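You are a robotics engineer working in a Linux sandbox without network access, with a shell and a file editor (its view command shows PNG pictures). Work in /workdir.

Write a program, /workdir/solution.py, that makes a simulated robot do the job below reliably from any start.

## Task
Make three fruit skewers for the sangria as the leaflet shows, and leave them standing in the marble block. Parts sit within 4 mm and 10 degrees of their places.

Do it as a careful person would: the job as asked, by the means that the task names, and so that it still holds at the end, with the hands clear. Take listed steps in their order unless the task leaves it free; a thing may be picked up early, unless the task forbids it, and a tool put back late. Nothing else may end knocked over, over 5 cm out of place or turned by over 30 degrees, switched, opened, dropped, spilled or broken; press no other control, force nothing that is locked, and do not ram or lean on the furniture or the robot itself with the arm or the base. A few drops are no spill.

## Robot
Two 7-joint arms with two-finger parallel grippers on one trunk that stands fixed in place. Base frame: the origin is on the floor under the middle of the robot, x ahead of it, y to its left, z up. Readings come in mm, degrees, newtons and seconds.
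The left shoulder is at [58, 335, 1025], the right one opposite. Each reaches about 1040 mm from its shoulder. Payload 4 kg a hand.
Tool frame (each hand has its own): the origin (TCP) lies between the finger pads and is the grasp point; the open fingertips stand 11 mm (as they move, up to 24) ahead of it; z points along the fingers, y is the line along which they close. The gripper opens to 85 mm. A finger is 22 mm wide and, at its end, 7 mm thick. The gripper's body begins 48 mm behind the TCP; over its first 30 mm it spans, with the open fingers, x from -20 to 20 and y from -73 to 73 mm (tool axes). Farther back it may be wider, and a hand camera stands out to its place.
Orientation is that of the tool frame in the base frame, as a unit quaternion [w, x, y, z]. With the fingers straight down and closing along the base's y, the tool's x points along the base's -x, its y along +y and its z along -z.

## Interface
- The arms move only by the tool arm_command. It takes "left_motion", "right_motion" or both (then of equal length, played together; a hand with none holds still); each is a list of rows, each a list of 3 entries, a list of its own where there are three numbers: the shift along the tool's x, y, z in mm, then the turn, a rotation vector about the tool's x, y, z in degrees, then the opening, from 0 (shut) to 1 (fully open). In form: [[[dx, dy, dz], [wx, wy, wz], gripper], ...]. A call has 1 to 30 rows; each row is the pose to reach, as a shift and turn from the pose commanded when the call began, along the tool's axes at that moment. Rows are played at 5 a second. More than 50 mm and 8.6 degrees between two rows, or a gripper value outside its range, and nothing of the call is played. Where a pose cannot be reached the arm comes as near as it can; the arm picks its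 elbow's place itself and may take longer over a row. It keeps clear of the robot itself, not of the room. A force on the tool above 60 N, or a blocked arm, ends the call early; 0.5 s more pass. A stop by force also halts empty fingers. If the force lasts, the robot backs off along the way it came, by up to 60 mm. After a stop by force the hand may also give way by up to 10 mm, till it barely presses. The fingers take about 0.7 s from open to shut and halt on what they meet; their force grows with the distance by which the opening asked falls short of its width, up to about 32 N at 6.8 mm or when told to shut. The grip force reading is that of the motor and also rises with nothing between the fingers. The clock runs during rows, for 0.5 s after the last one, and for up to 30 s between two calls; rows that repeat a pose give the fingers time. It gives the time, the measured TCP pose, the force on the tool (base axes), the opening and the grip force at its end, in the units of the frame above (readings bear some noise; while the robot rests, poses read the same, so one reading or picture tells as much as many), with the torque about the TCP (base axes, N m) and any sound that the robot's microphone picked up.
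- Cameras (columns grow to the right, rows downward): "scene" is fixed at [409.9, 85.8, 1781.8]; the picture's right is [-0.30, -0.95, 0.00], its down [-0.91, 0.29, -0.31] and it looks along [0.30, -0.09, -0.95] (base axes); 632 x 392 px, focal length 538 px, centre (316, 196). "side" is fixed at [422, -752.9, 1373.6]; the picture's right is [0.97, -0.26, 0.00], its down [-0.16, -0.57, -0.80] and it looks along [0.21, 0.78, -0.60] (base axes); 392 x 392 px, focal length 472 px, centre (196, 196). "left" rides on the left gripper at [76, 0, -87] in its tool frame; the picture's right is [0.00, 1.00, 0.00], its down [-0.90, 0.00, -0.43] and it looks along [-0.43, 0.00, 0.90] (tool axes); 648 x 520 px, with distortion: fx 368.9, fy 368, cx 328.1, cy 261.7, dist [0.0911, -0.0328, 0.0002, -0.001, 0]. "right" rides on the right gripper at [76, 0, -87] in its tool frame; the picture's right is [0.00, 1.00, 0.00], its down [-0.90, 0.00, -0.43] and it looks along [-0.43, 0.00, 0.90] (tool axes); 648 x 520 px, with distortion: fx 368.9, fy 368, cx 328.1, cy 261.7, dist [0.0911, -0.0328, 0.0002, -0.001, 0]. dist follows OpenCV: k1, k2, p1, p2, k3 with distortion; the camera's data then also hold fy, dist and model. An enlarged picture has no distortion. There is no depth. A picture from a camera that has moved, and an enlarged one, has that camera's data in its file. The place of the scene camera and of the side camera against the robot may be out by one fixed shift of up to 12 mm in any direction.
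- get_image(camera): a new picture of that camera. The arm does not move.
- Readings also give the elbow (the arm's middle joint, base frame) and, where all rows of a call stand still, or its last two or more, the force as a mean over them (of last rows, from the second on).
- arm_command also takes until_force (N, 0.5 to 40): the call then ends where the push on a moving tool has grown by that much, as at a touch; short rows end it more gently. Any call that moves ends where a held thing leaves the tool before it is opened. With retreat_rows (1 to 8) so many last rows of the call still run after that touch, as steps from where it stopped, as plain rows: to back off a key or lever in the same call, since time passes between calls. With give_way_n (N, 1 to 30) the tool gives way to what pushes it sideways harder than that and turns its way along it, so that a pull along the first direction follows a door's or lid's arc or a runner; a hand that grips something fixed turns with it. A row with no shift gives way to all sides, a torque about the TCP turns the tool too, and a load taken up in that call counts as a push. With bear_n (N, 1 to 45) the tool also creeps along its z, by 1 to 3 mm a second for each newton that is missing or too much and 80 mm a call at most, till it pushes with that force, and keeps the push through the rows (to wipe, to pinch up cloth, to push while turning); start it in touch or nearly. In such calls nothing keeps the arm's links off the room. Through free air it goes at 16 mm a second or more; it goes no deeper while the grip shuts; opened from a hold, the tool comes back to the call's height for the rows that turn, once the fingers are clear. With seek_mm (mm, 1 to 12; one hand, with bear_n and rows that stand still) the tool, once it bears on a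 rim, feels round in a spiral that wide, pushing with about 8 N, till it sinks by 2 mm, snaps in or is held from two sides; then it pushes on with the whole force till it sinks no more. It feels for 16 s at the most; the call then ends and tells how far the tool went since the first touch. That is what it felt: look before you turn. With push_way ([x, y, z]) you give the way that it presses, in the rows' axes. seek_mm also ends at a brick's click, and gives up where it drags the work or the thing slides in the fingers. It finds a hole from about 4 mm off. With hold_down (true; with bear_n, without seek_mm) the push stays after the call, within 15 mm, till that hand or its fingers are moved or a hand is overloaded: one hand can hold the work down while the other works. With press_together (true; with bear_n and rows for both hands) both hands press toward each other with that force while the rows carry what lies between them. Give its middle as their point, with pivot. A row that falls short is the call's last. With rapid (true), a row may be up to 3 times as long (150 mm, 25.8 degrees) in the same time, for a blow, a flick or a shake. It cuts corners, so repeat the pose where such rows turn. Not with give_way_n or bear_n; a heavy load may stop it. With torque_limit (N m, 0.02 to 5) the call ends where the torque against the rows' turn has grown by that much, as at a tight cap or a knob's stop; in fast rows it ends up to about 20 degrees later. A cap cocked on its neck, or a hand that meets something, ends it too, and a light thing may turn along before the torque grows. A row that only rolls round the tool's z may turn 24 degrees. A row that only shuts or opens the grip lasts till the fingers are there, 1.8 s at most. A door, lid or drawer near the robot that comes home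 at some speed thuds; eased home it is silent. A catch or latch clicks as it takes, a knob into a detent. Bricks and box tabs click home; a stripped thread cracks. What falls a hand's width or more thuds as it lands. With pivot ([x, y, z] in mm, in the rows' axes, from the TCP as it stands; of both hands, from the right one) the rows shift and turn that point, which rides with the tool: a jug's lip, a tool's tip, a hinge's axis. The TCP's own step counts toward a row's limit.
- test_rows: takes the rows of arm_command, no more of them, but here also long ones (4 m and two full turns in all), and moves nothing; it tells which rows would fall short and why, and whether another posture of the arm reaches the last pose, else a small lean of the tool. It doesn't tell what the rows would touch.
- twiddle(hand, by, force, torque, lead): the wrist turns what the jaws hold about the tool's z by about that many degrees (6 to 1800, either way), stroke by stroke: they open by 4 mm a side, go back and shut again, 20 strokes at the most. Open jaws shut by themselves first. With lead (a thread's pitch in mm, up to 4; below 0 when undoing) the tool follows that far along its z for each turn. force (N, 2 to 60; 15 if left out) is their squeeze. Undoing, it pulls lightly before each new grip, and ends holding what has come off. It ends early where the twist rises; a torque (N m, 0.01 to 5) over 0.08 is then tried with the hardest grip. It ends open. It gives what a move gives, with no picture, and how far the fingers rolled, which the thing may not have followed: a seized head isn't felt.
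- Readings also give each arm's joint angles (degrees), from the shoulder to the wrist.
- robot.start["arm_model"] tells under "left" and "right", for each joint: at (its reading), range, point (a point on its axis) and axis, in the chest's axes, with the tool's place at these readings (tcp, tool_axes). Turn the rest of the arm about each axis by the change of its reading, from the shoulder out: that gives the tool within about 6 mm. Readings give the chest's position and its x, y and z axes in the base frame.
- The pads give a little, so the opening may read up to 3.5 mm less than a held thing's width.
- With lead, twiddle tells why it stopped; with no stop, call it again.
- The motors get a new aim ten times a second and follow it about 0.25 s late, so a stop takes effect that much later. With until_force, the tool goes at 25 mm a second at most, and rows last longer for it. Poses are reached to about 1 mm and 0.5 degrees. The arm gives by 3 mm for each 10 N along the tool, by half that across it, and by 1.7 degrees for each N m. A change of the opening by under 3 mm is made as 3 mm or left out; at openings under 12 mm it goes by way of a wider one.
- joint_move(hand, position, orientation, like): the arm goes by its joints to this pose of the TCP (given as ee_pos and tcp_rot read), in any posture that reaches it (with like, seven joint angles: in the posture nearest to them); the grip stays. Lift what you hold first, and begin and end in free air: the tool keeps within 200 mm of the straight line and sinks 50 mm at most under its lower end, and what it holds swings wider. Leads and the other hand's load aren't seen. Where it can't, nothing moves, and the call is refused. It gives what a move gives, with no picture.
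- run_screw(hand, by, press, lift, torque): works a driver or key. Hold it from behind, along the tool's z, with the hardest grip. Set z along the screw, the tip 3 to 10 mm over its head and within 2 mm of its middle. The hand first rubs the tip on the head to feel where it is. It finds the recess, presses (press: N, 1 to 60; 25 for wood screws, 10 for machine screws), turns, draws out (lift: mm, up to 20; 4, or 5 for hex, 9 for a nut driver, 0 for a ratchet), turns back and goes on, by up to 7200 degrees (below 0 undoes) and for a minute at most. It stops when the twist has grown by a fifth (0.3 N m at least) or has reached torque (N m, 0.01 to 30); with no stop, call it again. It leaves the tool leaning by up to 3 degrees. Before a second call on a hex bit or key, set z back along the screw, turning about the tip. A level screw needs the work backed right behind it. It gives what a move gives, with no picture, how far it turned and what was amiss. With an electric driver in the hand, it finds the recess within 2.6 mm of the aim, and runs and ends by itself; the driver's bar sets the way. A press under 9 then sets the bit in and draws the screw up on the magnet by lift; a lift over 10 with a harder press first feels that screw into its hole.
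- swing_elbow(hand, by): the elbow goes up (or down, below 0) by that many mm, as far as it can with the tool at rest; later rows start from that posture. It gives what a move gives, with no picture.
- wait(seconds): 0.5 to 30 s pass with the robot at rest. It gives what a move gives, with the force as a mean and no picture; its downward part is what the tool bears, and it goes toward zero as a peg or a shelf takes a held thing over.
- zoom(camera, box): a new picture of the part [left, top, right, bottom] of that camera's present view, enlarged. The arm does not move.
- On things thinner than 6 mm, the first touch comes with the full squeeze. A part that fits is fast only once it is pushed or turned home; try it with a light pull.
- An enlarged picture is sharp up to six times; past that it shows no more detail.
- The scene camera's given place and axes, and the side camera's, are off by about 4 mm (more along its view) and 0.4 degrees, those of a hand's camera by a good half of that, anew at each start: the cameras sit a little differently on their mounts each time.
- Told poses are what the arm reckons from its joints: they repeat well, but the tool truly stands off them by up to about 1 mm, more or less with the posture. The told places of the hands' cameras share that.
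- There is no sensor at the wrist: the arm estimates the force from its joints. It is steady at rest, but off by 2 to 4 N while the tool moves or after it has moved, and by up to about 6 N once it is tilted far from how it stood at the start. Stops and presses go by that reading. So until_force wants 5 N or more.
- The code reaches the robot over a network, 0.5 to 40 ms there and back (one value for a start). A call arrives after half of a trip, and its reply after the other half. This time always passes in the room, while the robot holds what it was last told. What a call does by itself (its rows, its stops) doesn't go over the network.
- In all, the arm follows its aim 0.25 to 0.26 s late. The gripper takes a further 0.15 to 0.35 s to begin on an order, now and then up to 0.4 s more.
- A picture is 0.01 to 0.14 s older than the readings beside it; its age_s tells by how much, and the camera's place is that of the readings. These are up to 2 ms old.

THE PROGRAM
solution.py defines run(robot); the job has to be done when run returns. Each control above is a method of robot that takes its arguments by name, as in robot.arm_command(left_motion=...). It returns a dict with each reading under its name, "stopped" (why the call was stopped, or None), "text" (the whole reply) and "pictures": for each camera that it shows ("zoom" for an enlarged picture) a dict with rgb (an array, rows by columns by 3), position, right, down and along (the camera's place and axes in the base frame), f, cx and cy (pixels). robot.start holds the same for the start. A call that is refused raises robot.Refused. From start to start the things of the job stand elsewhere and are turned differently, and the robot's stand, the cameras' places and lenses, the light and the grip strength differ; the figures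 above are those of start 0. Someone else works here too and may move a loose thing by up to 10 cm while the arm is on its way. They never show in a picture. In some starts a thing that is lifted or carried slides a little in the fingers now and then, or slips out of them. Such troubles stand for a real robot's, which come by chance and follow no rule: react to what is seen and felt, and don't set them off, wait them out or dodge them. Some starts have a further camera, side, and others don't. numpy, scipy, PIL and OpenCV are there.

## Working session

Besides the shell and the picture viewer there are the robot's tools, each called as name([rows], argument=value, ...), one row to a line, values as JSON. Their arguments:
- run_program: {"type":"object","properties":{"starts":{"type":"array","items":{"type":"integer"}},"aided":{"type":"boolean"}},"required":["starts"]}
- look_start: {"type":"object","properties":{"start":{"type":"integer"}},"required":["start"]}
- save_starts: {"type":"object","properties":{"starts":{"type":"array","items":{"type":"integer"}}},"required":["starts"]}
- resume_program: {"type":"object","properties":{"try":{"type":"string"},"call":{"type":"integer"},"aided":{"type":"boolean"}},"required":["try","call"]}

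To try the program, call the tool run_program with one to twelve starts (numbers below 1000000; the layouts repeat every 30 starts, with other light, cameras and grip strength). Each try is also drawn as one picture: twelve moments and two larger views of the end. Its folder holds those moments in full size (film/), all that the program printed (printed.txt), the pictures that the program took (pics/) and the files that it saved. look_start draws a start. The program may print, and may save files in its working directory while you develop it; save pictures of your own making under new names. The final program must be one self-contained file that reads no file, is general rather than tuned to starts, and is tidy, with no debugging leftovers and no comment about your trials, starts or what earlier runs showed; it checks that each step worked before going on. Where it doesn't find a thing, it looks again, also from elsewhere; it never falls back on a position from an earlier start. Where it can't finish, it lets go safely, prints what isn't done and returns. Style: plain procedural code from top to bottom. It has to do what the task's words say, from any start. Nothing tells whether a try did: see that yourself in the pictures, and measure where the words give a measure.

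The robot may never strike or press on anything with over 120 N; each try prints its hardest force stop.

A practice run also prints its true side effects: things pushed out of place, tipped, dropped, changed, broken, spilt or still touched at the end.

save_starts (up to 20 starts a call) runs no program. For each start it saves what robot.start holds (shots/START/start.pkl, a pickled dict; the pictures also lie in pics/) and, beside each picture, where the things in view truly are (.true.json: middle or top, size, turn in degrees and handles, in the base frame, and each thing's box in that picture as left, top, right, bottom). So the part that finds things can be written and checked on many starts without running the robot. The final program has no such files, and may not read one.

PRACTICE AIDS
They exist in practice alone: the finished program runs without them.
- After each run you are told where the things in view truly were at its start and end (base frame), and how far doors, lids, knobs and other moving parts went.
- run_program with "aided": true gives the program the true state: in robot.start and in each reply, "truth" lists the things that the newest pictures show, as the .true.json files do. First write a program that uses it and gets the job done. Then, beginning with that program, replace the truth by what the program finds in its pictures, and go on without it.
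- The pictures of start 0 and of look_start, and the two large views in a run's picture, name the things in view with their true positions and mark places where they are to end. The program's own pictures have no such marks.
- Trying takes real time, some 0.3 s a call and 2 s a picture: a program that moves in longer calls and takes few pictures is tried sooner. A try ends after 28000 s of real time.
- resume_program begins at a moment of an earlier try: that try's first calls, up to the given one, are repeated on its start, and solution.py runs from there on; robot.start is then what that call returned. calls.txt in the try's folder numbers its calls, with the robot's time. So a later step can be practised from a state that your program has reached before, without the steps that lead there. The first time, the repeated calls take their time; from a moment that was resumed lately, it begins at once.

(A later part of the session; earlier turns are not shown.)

```bash
cd /workdir; for s in 1 3; do echo == $s; head -c 7000 runs/007_start$s/printed.txt; done
```

```text
== 1
l 5.1 [ 560.  280. 1000.] 0 26 err [-0.1 -0.4  0.2] q [ 23.  13.  19. 107.  -4.  35.  -3.] el [ 153.  297. 1434.] F [0.2, -0.5, 2.3] op 85.3 0.0  
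r 10.3 [ 560. -280. 1000.] 0 26 err [ 0.  -0.5  1.1] q [  6.  13.  -2. 106.   6.  36. -12.] el [ 156. -325. 1434.] F [0.2, -1.3, -0.2] op 85.3 0.1  
l 12.4 [690. 290. 900.] 0 26 err [-0.3 -1.3  0.2] q [ 13.  36.  13.  91. -12.  29.   6.] el [ 303.  281. 1365.] F [3.6, 0.2, 1.5] op 85.3 0.0  
l 15.1 [640.   0. 930.] 0 26 err [0.4 0.  0.6] q [ 51.  42.  28.  76.  -7.  44. -29.] el [ 242.  113. 1336.] F [3.7, -1.3, 0.3] op 85.3 0.1  
l 18.1 [ 560.  330. 1000.] -40 20 err [ 0.3 -1.5 -0.2] q [ -8.  19.   2.  96. -20.  54.  60.] el [ 197.  354. 1422.] F [4.2, -0.1, 0.0] op 85.3 0.0  
r 20.1 [ 690. -290.  900.] 0 26 err [-0.3 -0.3  0.9] q [ 4. 36. -1. 91.  6. 28. -9.] el [ 305. -320. 1367.] F [0.5, 0.1, -0.9] op 85.3 0.1  
r 22.9 [640.   0. 930.] 0 26 err [ 0.6 -0.7  0.3] q [ 42.  40.  11.  76.  10.  44. -41.] el [ 266. -150. 1345.] F [1.2, 0.4, 0.2] op 85.3 0.0  
r 25.9 [ 560. -330. 1000.] 40 20 err [ 0.1 -1.   0.2] q [-23.  21. -19.  95. -10.  52.  52.] el [ 192. -393. 1419.] F [0.2, -0.2, -0.7] op 85.3 0.1  
r 30.1 [584.   4. 840.] -90 -22 err [ 0.   0.2 -0.5] q [ 31.  48.  16.  78. -41.  54. -87.] el [ 332. -173. 1305.] F [-1.4, -0.4, 0.4] op 30.8 0.0  
r 30.8 [584.   4. 840.] -90 -22 err [ 0.1 -0.3  0. ] q [ 31.  48.  16.  78. -41.  54. -87.] el [ 332. -174. 1305.] F [-1.3, -1.2, -0.7] op 30.8 0.2  
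r 34.1 [584.   4. 770.] -90 -22 err [-0.1 -0.7  0.2] q [ 29.  54.  12.  80. -44.  46. -81.] el [ 360. -168. 1271.] F [0.3, 0.7, -0.1] op 30.8 0.2  
r 35.2 [584.   4. 770.] -90 -22 err [-0.2 -0.8  0.5] q [ 29.  54.  12.  80. -44.  46. -81.] el [ 360. -168. 1271.] F [0.3, 0.5, 0.0] op 16.0 43.5  
   HELD shut bamboo skewer [33.9 -0.1 10.1] tilt 90 [584.0, -24.0, 748.0]
r 36.3 [584.   4. 820.] -90 -22 err [-0.2  0.3  1. ] q [ 30.  50.  15.  79. -42.  52. -85.] el [ 339. -172. 1297.] F [1.6, -1.5, -0.3] op 16.0 43.8  
   HELD lift bamboo skewer [33.8 -0.1  9.6] tilt 90 [584.0, -23.0, 799.0]
r 38.7 [618.   4. 860.] -90 30 err [-2.8 -0.4 -2.6] q [  41.   80.   37.    3.  -15.  114. -124.] el [ 377.  -62. 1095.] F [0.9, 1.1, -1.1] op 16.0 44.0  ['right hand out of reach, approached as far as the arm can: row 7 (row 7: joint 4 at its end (1 is at the shoulder); short by 4.0 mm and 4.0 degrees)']
   HELD turn bamboo skewer [34.   0.8 10.4] tilt 42 [614.0, -31.0, 863.0]
r 42.0 [618.  49. 858.] 1 68 err [-0.2  0.4 -0.1] q [  94.   81.   72.  105.   20.   -9. -102.] el [  39.   86. 1083.] F [1.6, 0.3, 0.8] op 16.0 43.6  
   HELD carry bamboo skewer [34.1  0.7  9.6] tilt 0 [639.0, 49.0, 886.0]
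r 43.1 [726.  50. 858.] 1 68 err [ 0.3 -0.4  0.2] q [ 79.  80.  69.  89.  22.  -7. -98.] el [ 149.   76. 1091.] F [1.5, -0.3, 1.2] op 16.0 43.8  
   HELD above bamboo skewer [34.1  0.5  9.9] tilt 0 [748.0, 50.0, 886.0]
r 46.0 [725.  51. 811.] 1 68 err [ 0.1 -0.1  1.9] q [  79.   87.   70.   88.   17.   -7. -100.] el [ 147.   81. 1042.] F [1.1, -1.2, 3.9] op 16.0 44.3  
   HELD in bamboo skewer [33.2  0.8  9.9] tilt 0 [747.0, 51.0, 840.0]
r 47.1 [725.  51. 811.] 1 68 err [-0.3 -0.4  0. ] q [  79.   87.   69.   88.   17.   -8. -100.] el [ 148.   81. 1043.] F [1.9, 1.6, -1.6] op 33.6 0.1  
r 48.4 [670.  50. 843.] 1 68 err [-0.4 -0.3 -0. ] q [ 87.  82.  70.  97.  16.  -9. -98.] el [  93.   87. 1075.] F [1.7, 0.1, -2.4] op 33.6 0.1  
{'name': 'bamboo skewer', 'centre': [748.0, 51.0, 840.0], 'size': [16.0, 16.0, 165.0], 'yaw': 0.0, 'tilt': 0, 'foot_top_z': [758.0, 923.0]}
r 50.7 [600.  49. 923.] 1 40 err [-0.  -1.1 -0.7] q [ 62.  39.  23.  91.  31.  27. -71.] el [ 193.  -97. 1349.] F [0.8, -0.1, -1.0] op 33.6 0.0  
r 53.4 [ 560. -330. 1000.] 40 20 err [ 0.4 -0.1  0. ] q [-37.  24. -40.  94.   3.  51.  41.] el [ 190. -438. 1410.] F [-0.1, -0.1, -0.8] op 33.6 0.0  
l 57.4 [629.   7. 840.] 85 -22 err [ 0.8 -1.7  0.1] q [ 32.  56.  28.  65. -50.  68. -79.] el [ 358.  148. 1260.] F [2.4, -3.0, 1.0] op 30.8 0.0  
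l 58.8 [629.   7. 840.] 85 -22 err [-0.  -1.4  0.1] q [ 33.  55.  28.  65. -50.  68. -79.] el [ 357.  147. 1261.] F [1.3, -3.2, 0.7] op 30.8 0.1  
l 62.2 [629.   7. 770.] 85 -22 err [-0.1 -0.7  0.1] q [ 32.  61.  26.  68. -52.  61. -75.] el [ 377.  142. 1228.] F [2.3, -2.2, 2.1] op 30.8 0.0  
l 63.5 [629.   7. 770.] 85 -22 err [-0.2 -1.5  0.4] q [ 32.  61.  26.  68. -52.  61. -75.] el [ 376.  141. 1229.] F [3.0, -2.4, 2.9] op 16.0 43.5  
   HELD shut bamboo skewer [35.7 -4.   9.2] tilt 90 [627.0, 35.0, 748.0]
l 64.6 [629.   7. 820.] 85 -22 err [-0.9 -1.  -0.2] q [ 32.  57.  27.  66. -50.  65. -78.] el [ 362.  147. 1254.] F [0.2, -2.3, -0.8] op 16.0 44.0  
   HELD lift bamboo skewer [36.3 -4.3  9.4] tilt 90 [626.0, 36.0, 797.0]
l 66.6 [619.   7. 860.] 85 30 err [-0.2 -0.8  0.8] q [  45.   78.   49.   10.  -21.  110. -116.] el [ 359.   45. 1105.] F [1.7, 0.0, 2.1] op 16.0 43.4  
   HELD turn bamboo skewer [37.9 -1.9  6.7] tilt 38 [620.0, 42.0, 874.0]
l 69.7 [619. -29. 858.] 1 68 err [-0.7 -0.9  0.1] q [ 93.  79.  70. 106.   5.  -8. -86.] el [  47.  -84. 1100.] F [3.5, -2.3, 2.6] op 16.0 43.8  
   HELD carry bamboo skewer [32.9  2.1  6.8] tilt 1 [637.0, -32.0, 886.0]
l 71.0 [727. -27. 855.] 1 68 err [-0.5 -1.  -0.3] q [ 78.  79.  67.  91.   6.  -7. -82.] el [ 155.  -74. 1098.] F [2.3, -1.8, 1.5] op 16.0 43.8  
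   HELD above bamboo skewer [32.6  2.2  6.8] tilt 1 [745.0, -30.0, 883.0]
l 73.4 [731. -24. 808.] 1 68 err [-0.4 -1.9 18.5] q [ 78.  83.  67.  90.   3.  -8. -83.] el [ 159.  -77. 1068.] F [7.3, -2.2, -0.1] op 16.0 43.6 stopped in row 9 (left hand): the force on the tool changed by as much as was asked; the commanded pose now lies on the row's line, as far along as the tool got ["stopped in row 9 (left hand): the force on the tool changed by as much as was asked; the commanded pose now lies on the row's line, as far along as the tool got"]
l 83.0 [731. -26. 827.] 1 68 err [  1.   -0.3 -14.5] q [ 78.  85.  67.  88.   1.  -6. -82.] el [ 160.  -78. 1054.] F [1.5, -2.3, 4.9] op 16.0 43.5 stopped in row 3 (left hand): it sank and bears again, or is held from two sides; the commanded pose is now the measured one ['the left tool went since the first touch: [1.4, 0.2, 0.1]', 'stopped in row 3 (left hand): it sank and bears again, or is held from two sides; the commanded pose is now the measured one']
   HELD in bamboo skewer [33.2  1.4  6.4] tilt 0 [750.0, -27.0, 841.0]
l 84.2 [732. -26. 812.] 2 68 err [ 0.9  0.  -0.4] q [ 77.  85.  67.  88.   1.  -6. -82.] el [ 161.  -78. 1054.] F [1.5, -2.6, 3.1] op 33.6 0.0  
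l 85.7 [676. -28. 845.] 2 68 err [ 1.2 -0.2 -0.4] q [ 85.  81.  68.  98.   0.  -7. -81.] el [ 107.  -84. 1088.] F [3.6, -3.0, 1.6] op 33.6 0.0  
{'name': 'bamboo skewer', 'centre': [749.0, -28.0, 840.0], 'size': [16.0, 16.0, 165.0], 'yaw': 1.0, 'tilt': 0, 'foot_top_z': [758.0, 923.0]}
l 87.0 [606. -29. 925.] 2 40 err [ 0.9  1.1 -0. ] q [ 68.  41.  36.  92.  14.  24. -58.] el [ 172.   74. 1339.] F [1.1, -0.3, -0.2] op 33.6 0.1  
l 89.8 [ 560.  330. 1000.] == 3
l 5.2 [ 560.  280. 1000.] 0 26 err [ 0.1 -0.1  0.2] q [ 22.  13.  18. 107.  -4.  35.  -3.] el [ 153.  298. 1434.] F [-0.3, 1.1, -0.1] op 85.2 0.1  
r 10.3 [ 560. -280. 1000.] 0 26 err [-0.2  0.1  0.2] q [ -8.  14. -20. 106.  15.  36. -20.] el [ 160. -351. 1433.] F [-2.5, -2.9, -1.0] op 85.2 0.0  
l 12.4 [690. 290. 900.] 0 26 err [ 0.8 -0.6  0.9] q [ 12.  36.  12.  91. -12.  29.   5.] el [ 303.  283. 1365.] F [-1.7, 0.8, -0.3] op 85.2 0.1  
l 14.4 [640.   0. 930.] 0 26 err [-0.3 -0.6  0.7] q [ 51.  42.  26.  76.  -4.  44. -31.] el [ 244.  115. 1337.] F [-0.8, 3.0, 0.4] op 85.2 0.0  
l 17.4 [ 560.  330. 1000.] -40 20 err [ 0.2 -0.4 -0.5] q [ -8.  19.   2.  96. -20.  53.  60.] el [ 196.  354. 1422.] F [-0.1, 0.5, 1.2] op 85.2 0.1  
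r 18.8 [ 690. -290.  900.] 0 26 err [-0.1  0.3  0.1] q [ -4.  37. -14.  90.  21.  30. -21.] el [ 309. -354. 1363.] F [-1.0, -1.8, -0.6] op 85.2 0.6  
r 20.8 [640.   0. 930.] 0 26 err [-0.2  0.4  0.5] q [ 34.  40.  -4.  75.  26.  46. -52.] el [ 289. -182. 1345.] F [-2.8, -0.7, 0.0] op 85.2 0.0  
r 23.2 [ 560. -330. 1000.] 40 20 err [-0.2  0.2  0. ] q [-38.  24. -41.  95.   3.  51.  40.] el [ 190. -440. 1410.] F [-1.7, -0.2, 0.6] op 85.2 0.0  
r 27.0 [566.  11. 840.] -77 -22 err [ 0.  -0.4  0.1] q [ 22.  49.  -1.  75. -25.  55. -86.] el [ 355. -213. 1301.] F [-2.0, 0.1, 0.8] op 30.8 0.1  
r 27.7 [566.  11. 840.] -77 -22 err [-0.2 -0.3  0.3] q [ 22.  49.  -1.  75. -25.  55. -86.] el [ 355. -214. 1301.] F [-2.2, -0.3, 0.6] op 30.8 0.0  
r 31.0 [566.  11. 770.] -77 -22 err [-0.7  0.3 -0.5] q [ 22.  55.  -3.  77. -27.  48. -82.] el [ 382. -206. 1266.] F [-2.0, 1.6, 1.3] op 30.8 0.1  
r 32.4 [566.  11. 770.] -77 -22 err [-0.5  0.1 -0.1] q [ 22.  55.  -3.  77. -27.  48. -82.] el [ 382. -206. 1266.] F [-1.5, 1.9, 0.6] op 16.0 41.9  
   HELD shut bamboo skewer [34.6 -0.5  9.3] tilt 90 [572.0, -17.0, 748.0]
r 33.5 [566.  11. 820.] -77 -22 err [-0.8  0.1 -0.1] q [ 22.  51.  -1.  76. -26.  53. -85.] el [ 362. -211. 1292.] F [-2.1, 1.2, -2.2] op 16.0 41.4  
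   HELD lift bamboo skewer [34.5  0.3  9.3] tilt 90 [571.0, -17.0, 798.0]
r 35.9 [649.  11. 860.] -77 30 err [-6.6 -0.6 -2.4] q [  41.   80.   25.    3.   -0.  108. -111.] el [ 376.  -61. 1096.] F [-3.1, 1.2, -1.2] op 16.0 41.4  ['right hand out of reach, approached as far as the arm can: row 7 (row 7: joint 4 at its end (1 is at the shoulder); short by 7.0 mm and 3.0 degrees)']
   HELD turn bamboo skewer [34.8 -0.4  9. ] tilt 42 [651.0, -24.0, 865.0]
r 39.0 [649.  59. 858.] 2 68 err [-0.2 -0.1  0.4] q [  90.   83.   74.  100.   36.  -10. -118.] el [  66.   88. 1072.] F [-1.3, 0.2, 0.6] op 16.0 41.4  
   HELD carry bamboo skewer [34.7  0.1  9.6] tilt 0 [671.0, 60.0, 887.0]
r 40.1 [758.  63. 857.] 2 68 err [0.7 0.1 0. ] q [  75.   81.   69.   82.   37.   -6. -113.] el [ 178.   70. 1084.] F [-3.3, -0.3, -1.1] op 16.0 41.9  
   HELD above bamboo skewer [35.2  0.5  9.7] tilt 0 [781.0, 63.0, 886.0]
r 43.2 [756.  64. 810.] 2 68 err [ 0.  -0.6  1.4] q [  76.   88.   71.   81.   36.   -7. -118.] el [ 174.   75. 1032.] F [-2.8, -0.6, 1.1] op 16.0 41.6  
   HELD in bamboo skewer [35.6 -0.2  9. ] tilt 1 [778.0, 64.0, 841.0]
r 44.3 [756.  64. 810.] 2 68 err [ 0.2 -0.4 -0.9] q [  76.   89.   71.   81.   35.   -7. -119.] el [ 174.   75. 1029.] F [-1.2, -1.2, -2.0] op 33.5 0.1  
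r 45.6 [701.  62. 842.] 2 68 err [ 0.2 -0.3 -0.2] q [  84.   85.   73.   92.   34.   -9. -116.] el [ 117.   86. 1057.] F [-2.1, -1.4, -2.2] op 33.5 0.1  
{'name': 'bamboo skewer', 'centre': [779.0, 64.0, 840.0], 'size': [16.0, 16.0, 165.0], 'yaw': 2.0, 'tilt': 0, 'foot_top_z': [758.0, 923.0]}
r 48.0 [631.  59. 922.] 2 40 err [ 0.2  0.1 -1.2] q [ 53.  42.  12.  84.  39.  30. -74.] el [ 233. -110. 1339.] F [-0.3, -1.7, 1.3] op 33.5 0.0  
r 50.8 [ 560. -330. 1000.] 40 20 err [0.2 0.8 0.6] q [-42.  26. -48.  94.   9.  52.  35.] el [ 191. -458. 1404.] F [-3.7, 1.5, -0.4] op 33.5 0.1  
l 55.5 [634. -71. 840.] 88 -22 err [-0.2  0.9 -0.3] q [ 38.  60.  31.  57. -51.  68. -91.] el [ 349.  108. 1236.] F [0.6, 0.4, -0.1] op 30.8 0.1  
l 56.3 [634. -71. 840.] 88 -22 err [-0.2  0.8  0. ] q [ 38.  60.  31.  57. -51.  68. -91.] el [ 349.  108. 1236.] F [0.6, 0.3, 0.0] op 30.8 0.0  
l 59.8 [634. -71. 770.] 88 -22 err [-0.5  0.4  0. ] q [ 38.  65.  30.  59. -55.  62. -86.] el [ 363.   98. 1202.] F [1.9, 1.0, 2.5] op 30.5 0.1  
l 61.1 [634. -71. 770.] 88 -22 err [-0.5  0.3  0.3] q [ 38.  65.  30.  59. -55.  62. -86.] el [ 363.   98. 1202.] F [1.8, 1.0, 2.6] op 16.0 42.0  
   HELD shut bamboo skewer [33.4  0.5 10.1] tilt 90 [635.0, -44.0, 748.0]
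l 62.2 [634. -71. 820.] 88 -22 err [-0.1  0.3  0.3] q [ 38.  61.  31.  57. -52.  66. -90.] el [ 353.  105. 1227.] F [1.1, 2.9, -0.5] op 16.0 41.1  
   HELD lift bamboo skewer [34.3 -0.   9.8] tilt 90 [635.0, -43.0, 798.0]
l 64.6 [651. -71. 860.] 88 30 err [ -8.9   1.8 -18.2] q [  38.   79.   45.    2.  -39.  103. -123.] el [ 391.   82. 1102.] F [0.5, -0.1, 0.0] op 16.0 41.8  ['left hand out of reach, approached as far as the arm can: row 5 (row 5: joint 4 at its end (1 is at the shoulder); short by 8.0 mm and 8.0 degrees)']
   HELD turn bamboo skewer [33.8 -0.4  9.8] tilt 61 [643.0, -35.0, 836.0]
l 65.7 [651. -18. 858.] 2 68 err [-10.4 -49.5 -16.1] q [  38.   79.   46.    2.  -38.  104. -121.] el [ 388.   78. 1100.] F [-0.6, -0.6, 0.4] op 16.0 42.0  ['left hand out of reach, approached as far as the arm can: row 1 (row 1: joint 4 at its end (1 is at the shoulder); short by 2.0 mm and 4.0 degrees)']
   HELD carry bamboo skewer [33.9 -0.8 10.2] tilt 59 [643.0, -32.0, 837.0]
l 67.4 [759. -13. 857.] 85 9 err [-115.4  -50.5  -14.5] q [  38.   79.   46.    2.  -38.  104. -120.] el [ 390.   80. 1101.] F [-0.8, -0.2, -0.7] op 16.0 41.7  ['left hand out of reach, approached as far as the arm can: row 1 (row 1: joint 4 at its end (1 is at the shoulder); short by 39.0 mm and 1.0 degrees)']
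   HELD above bamboo skewer [33.8  0.  10. ] tilt 59 [647.0, -29.0, 838.0]
l 69.2 [761. -90. 810.] 85 9 err [-114.2   26.6   30.8] q [  38.   79.   46.    2.  -38.  103. -120.] el [ 391.   81. 1099.] F [-1.0, 0.3, 0.2] op 16.0 41.8  ['left hand out of reach, approached as far as the arm can: row 2 (row 2: joint 4 at its end (1 is at the shoulder); short by 5.0 mm and 0.0 degrees)']
l 89.3 [647. -64. 841.] 84 8 err [  0.7  -0.8 -49.5] q [  42.   78.   42.   18.  -34.   91. -112.] el [ 369.   57. 1109.] F [2.0, 0.5, 6.8] op 16.0 41.4  ['left hand out of reach, approached as far as the arm can: row 1 (row 1: joint 4 at its end (1 is at the shoulder); short by 0.0 mm and 0.0 degrees)', 'the left tool went since the first touch: [0.7, -1.0, -1.3]']
   HELD in bamboo skewer [33.8  0.2 10.4] tilt 62 [653.0, -30.0, 786.0]
l 91.0 [648. -64. 792.] 82 8 err [-2.8  1.5 -6.6] q [  41.   80.   42.   13.  -34.   94. -115.] el [ 379.   64. 1093.] F [-0.5, -0.6, 0.3] op 33.5 0.0  
l 92.8 [644. -72. 854.] 83 8 err [ -1.9   3.1 -17.5] q [  38.   79.   47.    2.  -39.  103. -118.] el [ 389.   78. 1098.] F [-0.4, 0.7, -1.1] op 33.5 0.1  ['left hand out of reach, appro
```

```bash
cd /workdir; for s in 1 2 3 4 5 6; do echo == $s; grep -E "HELD|left the tool|out of reach|^\{" runs/007_start$s/printed.txt | cut -c1-130 | sed -e 's/   HELD//' -e 's/bamboo //' | awk '{ if ($0 ~ /out of reach/ || $0 ~ /^[lr] /) print "  !!" substr($0,1,60); else print }' | grep -v "^{" | head -40; done
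```

```text
== 1
 shut skewer [33.9 -0.1 10.1] tilt 90 [584.0, -24.0, 748.0]
 lift skewer [33.8 -0.1  9.6] tilt 90 [584.0, -23.0, 799.0]
  !!r 38.7 [618.   4. 860.] -90 30 err [-2.8 -0.4 -2.6] q [  41.
 turn skewer [34.   0.8 10.4] tilt 42 [614.0, -31.0, 863.0]
 carry skewer [34.1  0.7  9.6] tilt 0 [639.0, 49.0, 886.0]
 above skewer [34.1  0.5  9.9] tilt 0 [748.0, 50.0, 886.0]
 in skewer [33.2  0.8  9.9] tilt 0 [747.0, 51.0, 840.0]
 shut skewer [35.7 -4.   9.2] tilt 90 [627.0, 35.0, 748.0]
 lift skewer [36.3 -4.3  9.4] tilt 90 [626.0, 36.0, 797.0]
 turn skewer [37.9 -1.9  6.7] tilt 38 [620.0, 42.0, 874.0]
 carry skewer [32.9  2.1  6.8] tilt 1 [637.0, -32.0, 886.0]
 above skewer [32.6  2.2  6.8] tilt 1 [745.0, -30.0, 883.0]
 in skewer [33.2  1.4  6.4] tilt 0 [750.0, -27.0, 841.0]
 shut skewer [40.8  0.5 27.1] tilt 90 [681.0, 10.0, 748.0]
 lift skewer [-22.8 -63.9 -12. ] tilt 0 [748.0, 51.0, 840.0]
  !!r 102.7 [620.  38. 860.] -94 30 err [ 21.2  -0.8 -15. ] q [ 
 turn skewer [ -21.3 -105.2    1.5] tilt 0 [748.0, 51.0, 840.0]
 carry skewer [ 32.6 -77.7 126.6] tilt 0 [749.0, -28.0, 840.0]
 above skewer [ -1.6 -76.6  43.3] tilt 0 [749.0, -28.0, 840.0]
 in skewer [  41.7 -154.1   26.1] tilt 0 [749.0, -28.0, 840.0]
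 shut orange wheel [-8.6  0.4 19. ] tilt 0 [588.0, -245.0, 755.0]
 lift orange wheel [-8.5  0.4 18.3] tilt 0 [587.0, -245.0, 805.0]
 rise orange wheel [-8.5  0.2 19.1] tilt 0 [664.0, -245.0, 910.0]
 carry orange wheel [-7.6 -0.2 19.1] tilt 0 [685.0, 50.0, 941.0]
  !!r 132.6 [743.  51. 955.] 1 40 err [-55.1  -1.5   5.1] q [  7
 above orange wheel [-8.1  0.2 18.9] tilt 0 [694.0, 49.0, 940.0]
  !!r 133.3 [797.  53. 955.] 1 40 err [-105.3   -3.1    4.9] q [
 down orange wheel [-7.9 -0.3 18.7] tilt 0 [714.0, 50.0, 922.0]
 shut orange wheel [-8.7  0.8 17.5] tilt 0 [764.0, -250.0, 755.0]
 lift orange wheel [-8.7  0.9 17.9] tilt 0 [764.0, -249.0, 805.0]
 rise orange wheel [-7.9  0.5 17.8] tilt 0 [664.0, -249.0, 911.0]
 carry orange wheel [-8.  -0.4 18.3] tilt 1 [685.0, -29.0, 940.0]
 above orange wheel [-7.9  0.2 18.5] tilt 1 [751.0, -29.0, 934.0]
 down orange wheel [-7.8  0.1 18.5] tilt 1 [749.0, -28.0, 824.0]
 shut orange wheel [-9.   0.2 17.9] tilt 0 [676.0, -343.0, 755.0]
 lift orange wheel [-9.   0.5 18.4] tilt 0 [676.0, -342.0, 804.0]
 rise orange wheel [-8.5  0.3 18.1] tilt 0 [664.0, -342.0, 910.0]
 carry orange wheel [-8.3  0.8 18.2] tilt 0 [685.0, -31.0, 940.0]
 above orange wheel [-8.5  0.1 18.7] tilt 0 [750.0, -29.0, 934.0]
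 down orange wheel [-7.9 -0.1 18.6] tilt 0 [750.0, -28.0, 836.0]
== 2
 shut skewer [34.   0.5  9. ] tilt 90 [583.0, -47.0, 748.0]
 lift skewer [34.6  0.5  9.1] tilt 90 [583.0, -47.0, 798.0]
 turn skewer [33.8 -0.3  9.2] tilt 38 [634.0, -53.0, 869.0]
 carry skewer [32.3  0.8  9.4] tilt 0 [653.0, 69.0, 885.0]
 above skewer [32.   0.8  9.6] tilt 0 [762.0, 65.0, 883.0]
 in skewer [31.2  0.2  9.1] tilt 1 [761.0, 68.0, 840.0]
 shut skewer [34.7 -0.3  8.6] tilt 90 [635.0, 24.0, 748.0]
 lift skewer [33.6  0.   8.4] tilt 90 [635.0, 23.0, 799.0]
  !!l 66.5 [631.  -4. 860.] 98 30 err [  1.5   0.4 -10.1] q [  3
 turn skewer [34.   0.3  9. ] tilt 50 [628.0, 31.0, 852.0]
 carry skewer [33.9 -0.3  8.5] tilt 0 [651.0, -9.0, 887.0]
 above skewer [33.7 -0.1  8.9] tilt 0 [760.0, -11.0, 885.0]
 in skewer [33.6 -0.4  9.1] tilt 0 [762.0, -11.0, 840.0]
 shut skewer [33.4 -0.2  9.2] tilt 90 [687.0, 13.0, 748.0]
 lift skewer [32.7 -0.2  9.3] tilt 90 [687.0, 14.0, 799.0]
  !!r 93.5 [630.  41. 860.] -94 30 err [ 23.9  -0.8 -17.8] q [  
 turn skewer [33.7 -0.   9.8] tilt 60 [651.0, 6.0, 837.0]
 carry skewer [32.7 -0.4  9.1] tilt 0 [651.0, -87.0, 885.0]
 above skewer [32.1  0.6  8.8] tilt 0 [760.0, -90.0, 885.0]
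 in skewer [31.9 -0.2  9.3] tilt 0 [760.0, -88.0, 840.0]
 shut orange wheel [-6.9 -0.  16.8] tilt 0 [601.0, -222.0, 755.0]
 lift orange wheel [-6.7 -0.5 17.1] tilt 0 [601.0, -222.0, 805.0]
 rise orange wheel [-6.9 -0.6 17.2] tilt 0 [664.0, -221.0, 911.0]
 carry orange wheel [-7.6 -0.2 17.8] tilt 1 [697.0, 69.0, 938.0]
 above orange wheel [-7.1 -0.3 17.6] tilt 0 [762.0, 68.0, 931.0]
 down orange wheel [-6.9  0.5 18.1] tilt 0 [762.0, 68.0, 824.0]
 shut orange wheel [-6.8 -0.6 17.4] tilt 0 [776.0, -241.0, 755.0]
 lift orange wheel [-6.8  0.3 17.2] tilt 0 [777.0, -242.0, 804.0]
 rise orange wheel [-7.3  0.1 17.1] tilt 0 [664.0, -243.0, 910.0]
 carry orange wheel [-7.   0.5 17.3] tilt 0 [698.0, -12.0, 938.0]
 above orange wheel [-7.   0.6 17.4] tilt 0 [763.0, -12.0, 932.0]
 down orange wheel [-7.5  0.1 17.4] tilt 0 [761.0, -10.0, 824.0]
 shut orange wheel [-7.2 -0.2 16.4] tilt 0 [680.0, -326.0, 755.0]
 lift orange wheel [-7.3 -0.2 16.2] tilt 0 [681.0, -327.0, 805.0]
 rise orange wheel [-7.5 -0.2 16.8] tilt 0 [664.0, -327.0, 910.0]
 carry orange wheel [-7.9  0.1 16.4] tilt 1 [695.0, -88.0, 938.0]
 above orange wheel [-8.1  0.  16.7] tilt 1 [760.0, -88.0, 931.0]
 down orange wheel [-8.1 -0.  16.4] tilt 0 [760.0, -88.0, 824.0]
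 shut melon ball [-2.  -0.5 18. ] tilt 0 [667.0, 285.0, 762.0]
 lift melon ball [-2.6 -0.2 18.4] tilt 0 [666.0, 284.0, 811.0]
== 3
 shut skewer [34.6 -0.5  9.3] tilt 90 [572.0, -17.0, 748.0]
 lift skewer [34.5  0.3  9.3] tilt 90 [571.0, -17.0, 798.0]
  !!r 35.9 [649.  11. 860.] -77 30 err [-6.6 -0.6 -2.4] q [  41.
 turn skewer [34.8 -0.4  9. ] tilt 42 [651.0, -24.0, 865.0]
 carry skewer [34.7  0.1  9.6] tilt 0 [671.0, 60.0, 887.0]
 above skewer [35.2  0.5  9.7] tilt 0 [781.0, 63.0, 886.0]
 in skewer [35.6 -0.2  9. ] tilt 1 [778.0, 64.0, 841.0]
 shut skewer [33.4  0.5 10.1] tilt 90 [635.0, -44.0, 748.0]
 lift skewer [34.3 -0.   9.8] tilt 90 [635.0, -43.0, 798.0]
  !!l 64.6 [651. -71. 860.] 88 30 err [ -8.9   1.8 -18.2] q [  3
 turn skewer [33.8 -0.4  9.8] tilt 61 [643.0, -35.0, 836.0]
  !!l 65.7 [651. -18. 858.] 2 68 err [-10.4 -49.5 -16.1] q [  38
 carry skewer [33.9 -0.8 10.2] tilt 59 [643.0, -32.0, 837.0]
  !!l 67.4 [759. -13. 857.] 85 9 err [-115.4  -50.5  -14.5] q [ 
 above skewer [33.8  0.  10. ] tilt 59 [647.0, -29.0, 838.0]
  !!l 69.2 [761. -90. 810.] 85 9 err [-114.2   26.6   30.8] q [ 
  !!l 89.3 [647. -64. 841.] 84 8 err [  0.7  -0.8 -49.5] q [  42
 in skewer [33.8  0.2 10.4] tilt 62 [653.0, -30.0, 786.0]
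  !!l 92.8 [644. -72. 854.] 83 8 err [ -1.9   3.1 -17.5] q [  38
  !!l 94.3 [573. -71. 917.] 83 40 err [ 62.4   4.2 -73.4] q [  3
 shut skewer [33.4  0.   9.2] tilt 90 [711.0, 48.0, 748.0]
 lift skewer [32.7 -0.5 10. ] tilt 90 [712.0, 49.0, 798.0]
  !!r 112.2 [654.  76. 860.] -89 30 err [ 42.4  -0.8 -30.7] q [ 
 turn skewer [32.9 -0.3  9.9] tilt 78 [697.0, 45.0, 814.0]
  !!r 113.1 [654. -95. 858.] 2 68 err [ 40.8 166.9 -29.7] q [  2
 carry skewer [33.2 -0.   9.4] tilt 77 [696.0, 40.0, 814.0]
  !!r 117.2 [763. -92. 858.] -88 -9 err [-14.9  30.4  -6.2] q [ 
 above skewer [32.5 -0.4  9.1] tilt 77 [750.0, -92.0, 838.0]
  !!r 118.3 [797. -91. 811.] -88 -9 err [-47.5  27.1  38.5] q [ 
 in skewer [33.7  0.  12.5] tilt 87 [753.0, -95.0, 790.0]
  !!r 142.9 [679. -80. 951.] -83 40 err [ 57.7   1.6 -69.6] q [ 
 shut orange wheel [-9.1  0.  17.4] tilt 0 [588.0, -228.0, 755.0]
 lift orange wheel [-8.5  0.6 17.5] tilt 0 [588.0, -228.0, 805.0]
 rise orange wheel [-9.   0.  17.8] tilt 0 [663.0, -228.0, 911.0]
 carry orange wheel [-8.3  0.5 17.2] tilt 0 [713.0, 60.0, 942.0]
 above orange wheel [-8.2  0.2 17.5] tilt 0 [779.0, 63.0, 935.0]
 down orange wheel [-8.7  0.1 18. ] tilt 0 [778.0, 64.0, 824.0]
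 shut orange wheel [-8.8  1.  18.7] tilt 0 [764.0, -233.0, 755.0]
 lift orange wheel [-8.6  0.5 18.4] tilt 0 [764.0, -233.0, 804.0]
 rise orange wheel [-8.5  0.1 18.7] tilt 0 [664.0, -232.0, 910.0]
== 4
 shut skewer [34.6 -0.7  9.3] tilt 90 [578.0, -62.0, 748.0]
 lift skewer [33.6 -1.1  8.8] tilt 90 [579.0, -61.0, 799.0]
  !!r 38.9 [631. -34. 860.] -96 30 err [-4.1 -0.  -2.6] q [  39.
 turn skewer [33.8 -0.5  9.4] tilt 42 [624.0, -68.0, 864.0]
 carry skewer [34.   0.2 10.1] tilt 0 [654.0, 109.0, 886.0]
 above skewer [33.7  0.2  9.6] tilt 0 [762.0, 97.0, 885.0]
 in skewer [33.4 -0.   9.6] tilt 0 [761.0, 98.0, 840.0]
 shut skewer [34.   0.9  9. ] tilt 90 [630.0, -1.0, 748.0]
 lift skewer [33.4  0.2  8.8] tilt 90 [629.0, -1.0, 799.0]
  !!l 67.1 [623. -29. 860.] 92 30 err [ 1.   1.4 -9.7] q [  39. 
 turn skewer [34.   0.3  9.1] tilt 51 [623.0, 7.0, 852.0]
 carry skewer [34.1  0.6  9.5] tilt 0 [644.0, 30.0, 886.0]
 above skewer [34.7  0.5  9.2] tilt 0 [753.0, 18.0, 886.0]
 in skewer [34.1  0.4  9.8] tilt 0 [753.0, 20.0, 840.0]
 shut skewer [34.6 -0.5  9.5] tilt 90 [672.0, 7.0, 748.0]
 lift skewer [34.4 -0.7  9.2] tilt 90 [672.0, 7.0, 798.0]
  !!r 96.4 [615.  35. 860.] -89 30 err [ 13.7  -0.6 -10.7] q [  
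 turn skewer [34.6 -0.9  9.7] tilt 52 [630.0, -1.0, 850.0]
 carry skewer [34.3 -0.4 10.1] tilt 1 [638.0, -46.0, 886.0]
 above skewer [34.8 -0.3 10.3] tilt 1 [747.0, -57.0, 885.0]
 in skewer [34.  -0.6 10.1] tilt 0 [744.0, -57.0, 840.0]
 shut orange wheel [-9.   0.8 17.4] tilt 0 [585.0, -225.0, 755.0]
 lift orange wheel [-8.7  0.6 17.7] tilt 0 [585.0, -225.0, 805.0]
 rise orange wheel [-8.   1.2 17.5] tilt 0 [665.0, -225.0, 911.0]
 carry orange wheel [-7.6 -0.2 17.6] tilt 0 [698.0, 103.0, 941.0]
 above orange wheel [-8.5 -0.3 18.2] tilt 0 [763.0, 97.0, 934.0]
 down orange wheel [-7.9  0.3 18. ] tilt 0 [762.0, 98.0, 824.0]
 shut orange wheel [-8.8  1.4 17. ] tilt 0 [761.0, -232.0, 755.0]
 lift orange wheel [-8.7  1.7 17.9] tilt 0 [761.0, -232.0, 804.0]
 rise orange wheel [-8.1  1.1 17.3] tilt 0 [664.0, -232.0, 911.0]
 carry orange wheel [-9.1 -0.1 17.8] tilt 2 [689.0, 26.0, 940.0]
 above orange wheel [-8.5 -0.1 17.7] tilt 1 [753.0, 20.0, 935.0]
 down orange wheel [-9.1 -0.1 18. ] tilt 1 [753.0, 21.0, 824.0]
 shut orange wheel [-8.8  1.2 17.4] tilt 0 [671.0, -324.0, 755.0]
 lift orange wheel [-8.2  1.2 17.5] tilt 0 [671.0, -324.0, 805.0]
 rise orange wheel [-9.1  1.3 16.9] tilt 0 [664.0, -325.0, 911.0]
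 carry orange wheel [-7.6  0.4 18.4] tilt 0 [681.0, -51.0, 941.0]
 above orange wheel [-7.6  0.6 18.5] tilt 0 [746.0, -58.0, 934.0]
 down orange wheel [-8.6 -0.1 17.8] tilt 0 [743.0, -56.0, 824.0]
 shut melon ball [-2.3 -0.6 17.7] tilt 0 [699.0, 343.0, 762.0]
== 5
 shut skewer [34.8  1.4  8.8] tilt 90 [570.0, 21.0, 748.0]
 lift skewer [34.9  0.9  8.8] tilt 90 [570.0, 21.0, 798.0]
  !!r 35.4 [641.  50. 860.] -76 30 err [-13.9  -0.7  -6.8] q [  
 turn skewer [34.   0.2  9.1] tilt 47 [635.0, 15.0, 857.0]
 carry skewer [33.5 -0.2  8.6] tilt 0 [662.0, 84.0, 886.0]
 above skewer [33.1  0.1  8.2] tilt 0 [771.0, 71.0, 884.0]
 in skewer [32.6  0.2  8.9] tilt 0 [770.0, 71.0, 840.0]
 shut skewer [34.3 -0.1  9. ] tilt 90 [626.0, 18.0, 748.0]
 lift skewer [34.3  0.8  9. ] tilt 90 [627.0, 18.0, 798.0]
  !!l 62.6 [631. -10. 860.] 88 30 err [-1.9  1.3 -6.5] q [  40. 
 turn skewer [34.7  0.6  8.5] tilt 45 [631.0, 26.0, 859.0]
 carry skewer [35.9  0.3  9.5] tilt 0 [654.0, 6.0, 889.0]
 above skewer [36.  -0.2  9.1] tilt 0 [762.0, -5.0, 888.0]
 in skewer [35.9  0.7  9.2] tilt 1 [761.0, -7.0, 841.0]
 shut skewer [33.7  0.6  8.9] tilt 90 [682.0, 18.0, 748.0]
 lift skewer [34.2  0.8  9. ] tilt 90 [682.0, 18.0, 798.0]
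  !!r 91.0 [621.  46. 860.] -92 30 err [ 24.9  -0.3 -16.9] q [  
 turn skewer [34.3  0.1  8.6] tilt 59 [645.0, 11.0, 840.0]
 carry skewer [31.7  0.2  8.7] tilt 0 [642.0, -71.0, 884.0]
 above skewer [31.4 -0.3  8.4] tilt 0 [750.0, -83.0, 883.0]
 in skewer [31.4  0.   8.3] tilt 1 [751.0, -84.0, 841.0]
 shut orange wheel [-8.5 -0.8 18.5] tilt 0 [597.0, -216.0, 755.0]
 lift orange wheel [-8.7 -0.5 18.4] tilt 0 [597.0, -216.0, 805.0]
 rise orange wheel [-8.3 -0.  18.3] tilt 0 [663.0, -216.0, 911.0]
 carry orange wheel [-9.6 -0.  18.7] tilt 0 [706.0, 80.0, 939.0]
 above orange wheel [-10.4  -0.6  19.2] tilt 0 [770.0, 72.0, 932.0]
 down orange wheel [-9.7 -0.1 18.8] tilt 0 [770.0, 71.0, 824.0]
 shut orange wheel [-7.3 -0.6 18.7] tilt 0 [773.0, -222.0, 755.0]
 lift orange wheel [-7.5 -0.6 18.7] tilt 0 [773.0, -222.0, 805.0]
 rise orange wheel [-7.2  0.1 19. ] tilt 0 [664.0, -222.0, 911.0]
 carry orange wheel [-8.2 -0.3 19.1] tilt 0 [698.0, 2.0, 939.0]
 above orange wheel [-8.6 -0.2 18.9] tilt 0 [762.0, -6.0, 933.0]
 down orange wheel [-8.2 -0.6 19.4] tilt 0 [761.0, -5.0, 824.0]
 shut orange wheel [-7.9  0.1 19.6] tilt 0 [684.0, -314.0, 755.0]
 lift orange wheel [-7.7 -0.3 19.7] tilt 0 [684.0, -314.0, 804.0]
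 rise orange wheel [-8.7 -0.3 19.3] tilt 0 [663.0, -314.0, 910.0]
 carry orange wheel [-8.8 -0.  19.8] tilt 0 [688.0, -76.0, 940.0]
 above orange wheel [-8.8 -0.7 19.6] tilt 0 [753.0, -83.0, 933.0]
 down orange wheel [-9.3 -1.  19.4] tilt 0 [751.0, -84.0, 824.0]
 shut melon ball [-2.2 -0.4 16.7] tilt 0 [604.0, 314.0, 762.0]
== 6
 shut skewer [34.6 -0.6  9.2] tilt 90 [569.0, -27.0, 748.0]
 lift skewer [35.3 -0.6  8.9] tilt 90 [569.0, -27.0, 798.0]
  !!r 36.5 [639.   1. 860.] -92 30 err [-10.2  -0.3  -6. ] q [  
 turn skewer [35. -1. 10.] tilt 45 [628.0, -35.0, 858.0]
  !!r 37.6 [639. 121. 858.] -7 68 err [ -11.9 -118.    -4.6] q [
 carry skewer [35.2 -0.3 10.1] tilt 44 [628.0, -33.0, 858.0]
  !!r 38.6 [747. 108. 857.] -90 23 err [-119.6 -105.    -3.5] q 
 above skewer [35.3 -0.3 10.1] tilt 44 [628.0, -33.0, 858.0]
  !!r 41.7 [860. 175. 810.] -90 23 err [-228.  -168.5   41.8] q 
  !!r 62.0 [632.   6. 852.] -90 23 err [  1.4   0.4 -53.2] q [  
 in skewer [34.4 -0.6 10.2] tilt 46 [634.0, -29.0, 802.0]
  !!r 64.9 [633.  25. 858.] -89 23 err [ -0.5 -14.8 -40.1] q [  
  !!r 66.3 [563.  19. 898.] -89 40 err [ 56.9  -7.6 -66.5] q [  
 shut skewer [37.9  4.3 21.4] tilt 90 [615.0, 48.0, 748.0]
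  !!l 81.2 [612.  21. 820.] 93 -22 err [-1.4 -0.2 -1.1] q [ 32. 
 lift skewer [52.6  5.2 54.8] tilt 90 [615.0, 49.0, 748.0]
  !!l 83.6 [629.  21. 860.] 93 30 err [-1.6  0.2 -2.6] q [  39. 
 turn skewer [-22.2 -10.8 111. ] tilt 90 [615.0, 49.0, 748.0]
 carry skewer [-106.9   -2.7   27.1] tilt 90 [615.0, 49.0, 748.0]
 above skewer [-126.9    2.2  -24.5] tilt 90 [656.0, 39.0, 748.0]
 in skewer [-122.     3.2 -137.4] tilt 90 [656.0, 39.0, 748.0]
 shut skewer [33.1 -1.4 10.2] tilt 90 [658.0, 39.0, 748.0]
 lift skewer [32.1 -0.4 10.7] tilt 90 [657.0, 40.0, 798.0]
  !!r 114.6 [619.  67. 860.] -91 30 err [ 13.8  -1.6 -16.2] q [ 
 turn skewer [32.7 -0.2 10.3] tilt 59 [633.0, 32.0, 839.0]
 carry skewer [32.8 -0.2 11.3] tilt 0 [643.0, -37.0, 884.0]
 above skewer [33.1  0.4 10.1] tilt 0 [751.0, -50.0, 886.0]
 in skewer [32.2  0.2 10.3] tilt 0 [749.0, -49.0, 840.0]
 shut orange wheel [-7.7  0.9 18.9] tilt 0 [778.0, -226.0, 755.0]
 lift orange wheel [-8.4  0.8 18.8] tilt 0 [777.0, -226.0, 804.0]
 rise orange wheel [-8.7  1.3 18.5] tilt 0 [664.0, -227.0, 910.0]
 carry orange wheel [-7.1  0.8 18.8] tilt 0 [687.0, -43.0, 941.0]
 above orange wheel [-7.  -0.1 18.9] tilt 0 [752.0, -51.0, 934.0]
 down orange wheel [-7.7  0.8 18.7] tilt 0 [749.0, -49.0, 824.0]
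 shut orange wheel [-7.4  0.7 18.8] tilt 0 [602.0, -237.0, 755.0]
 lift orange wheel [-7.8  1.1 18.5] tilt 0 [603.0, -237.0, 805.0]
 rise orange wheel [-7.6  1.6 18.8] tilt 0 [665.0, -238.0, 910.0]
 carry orange wheel [-6.4  0.5 19.2] tilt 0 [688.0, -43.0, 941.0]
 above orange wheel [-6.3  0.5 18.4] tilt 0 [751.0, -50.0, 935.0]
 down orange wheel [-6.1  1.1 18.9] tilt 0 [751.0, -50.0, 836.0]
```

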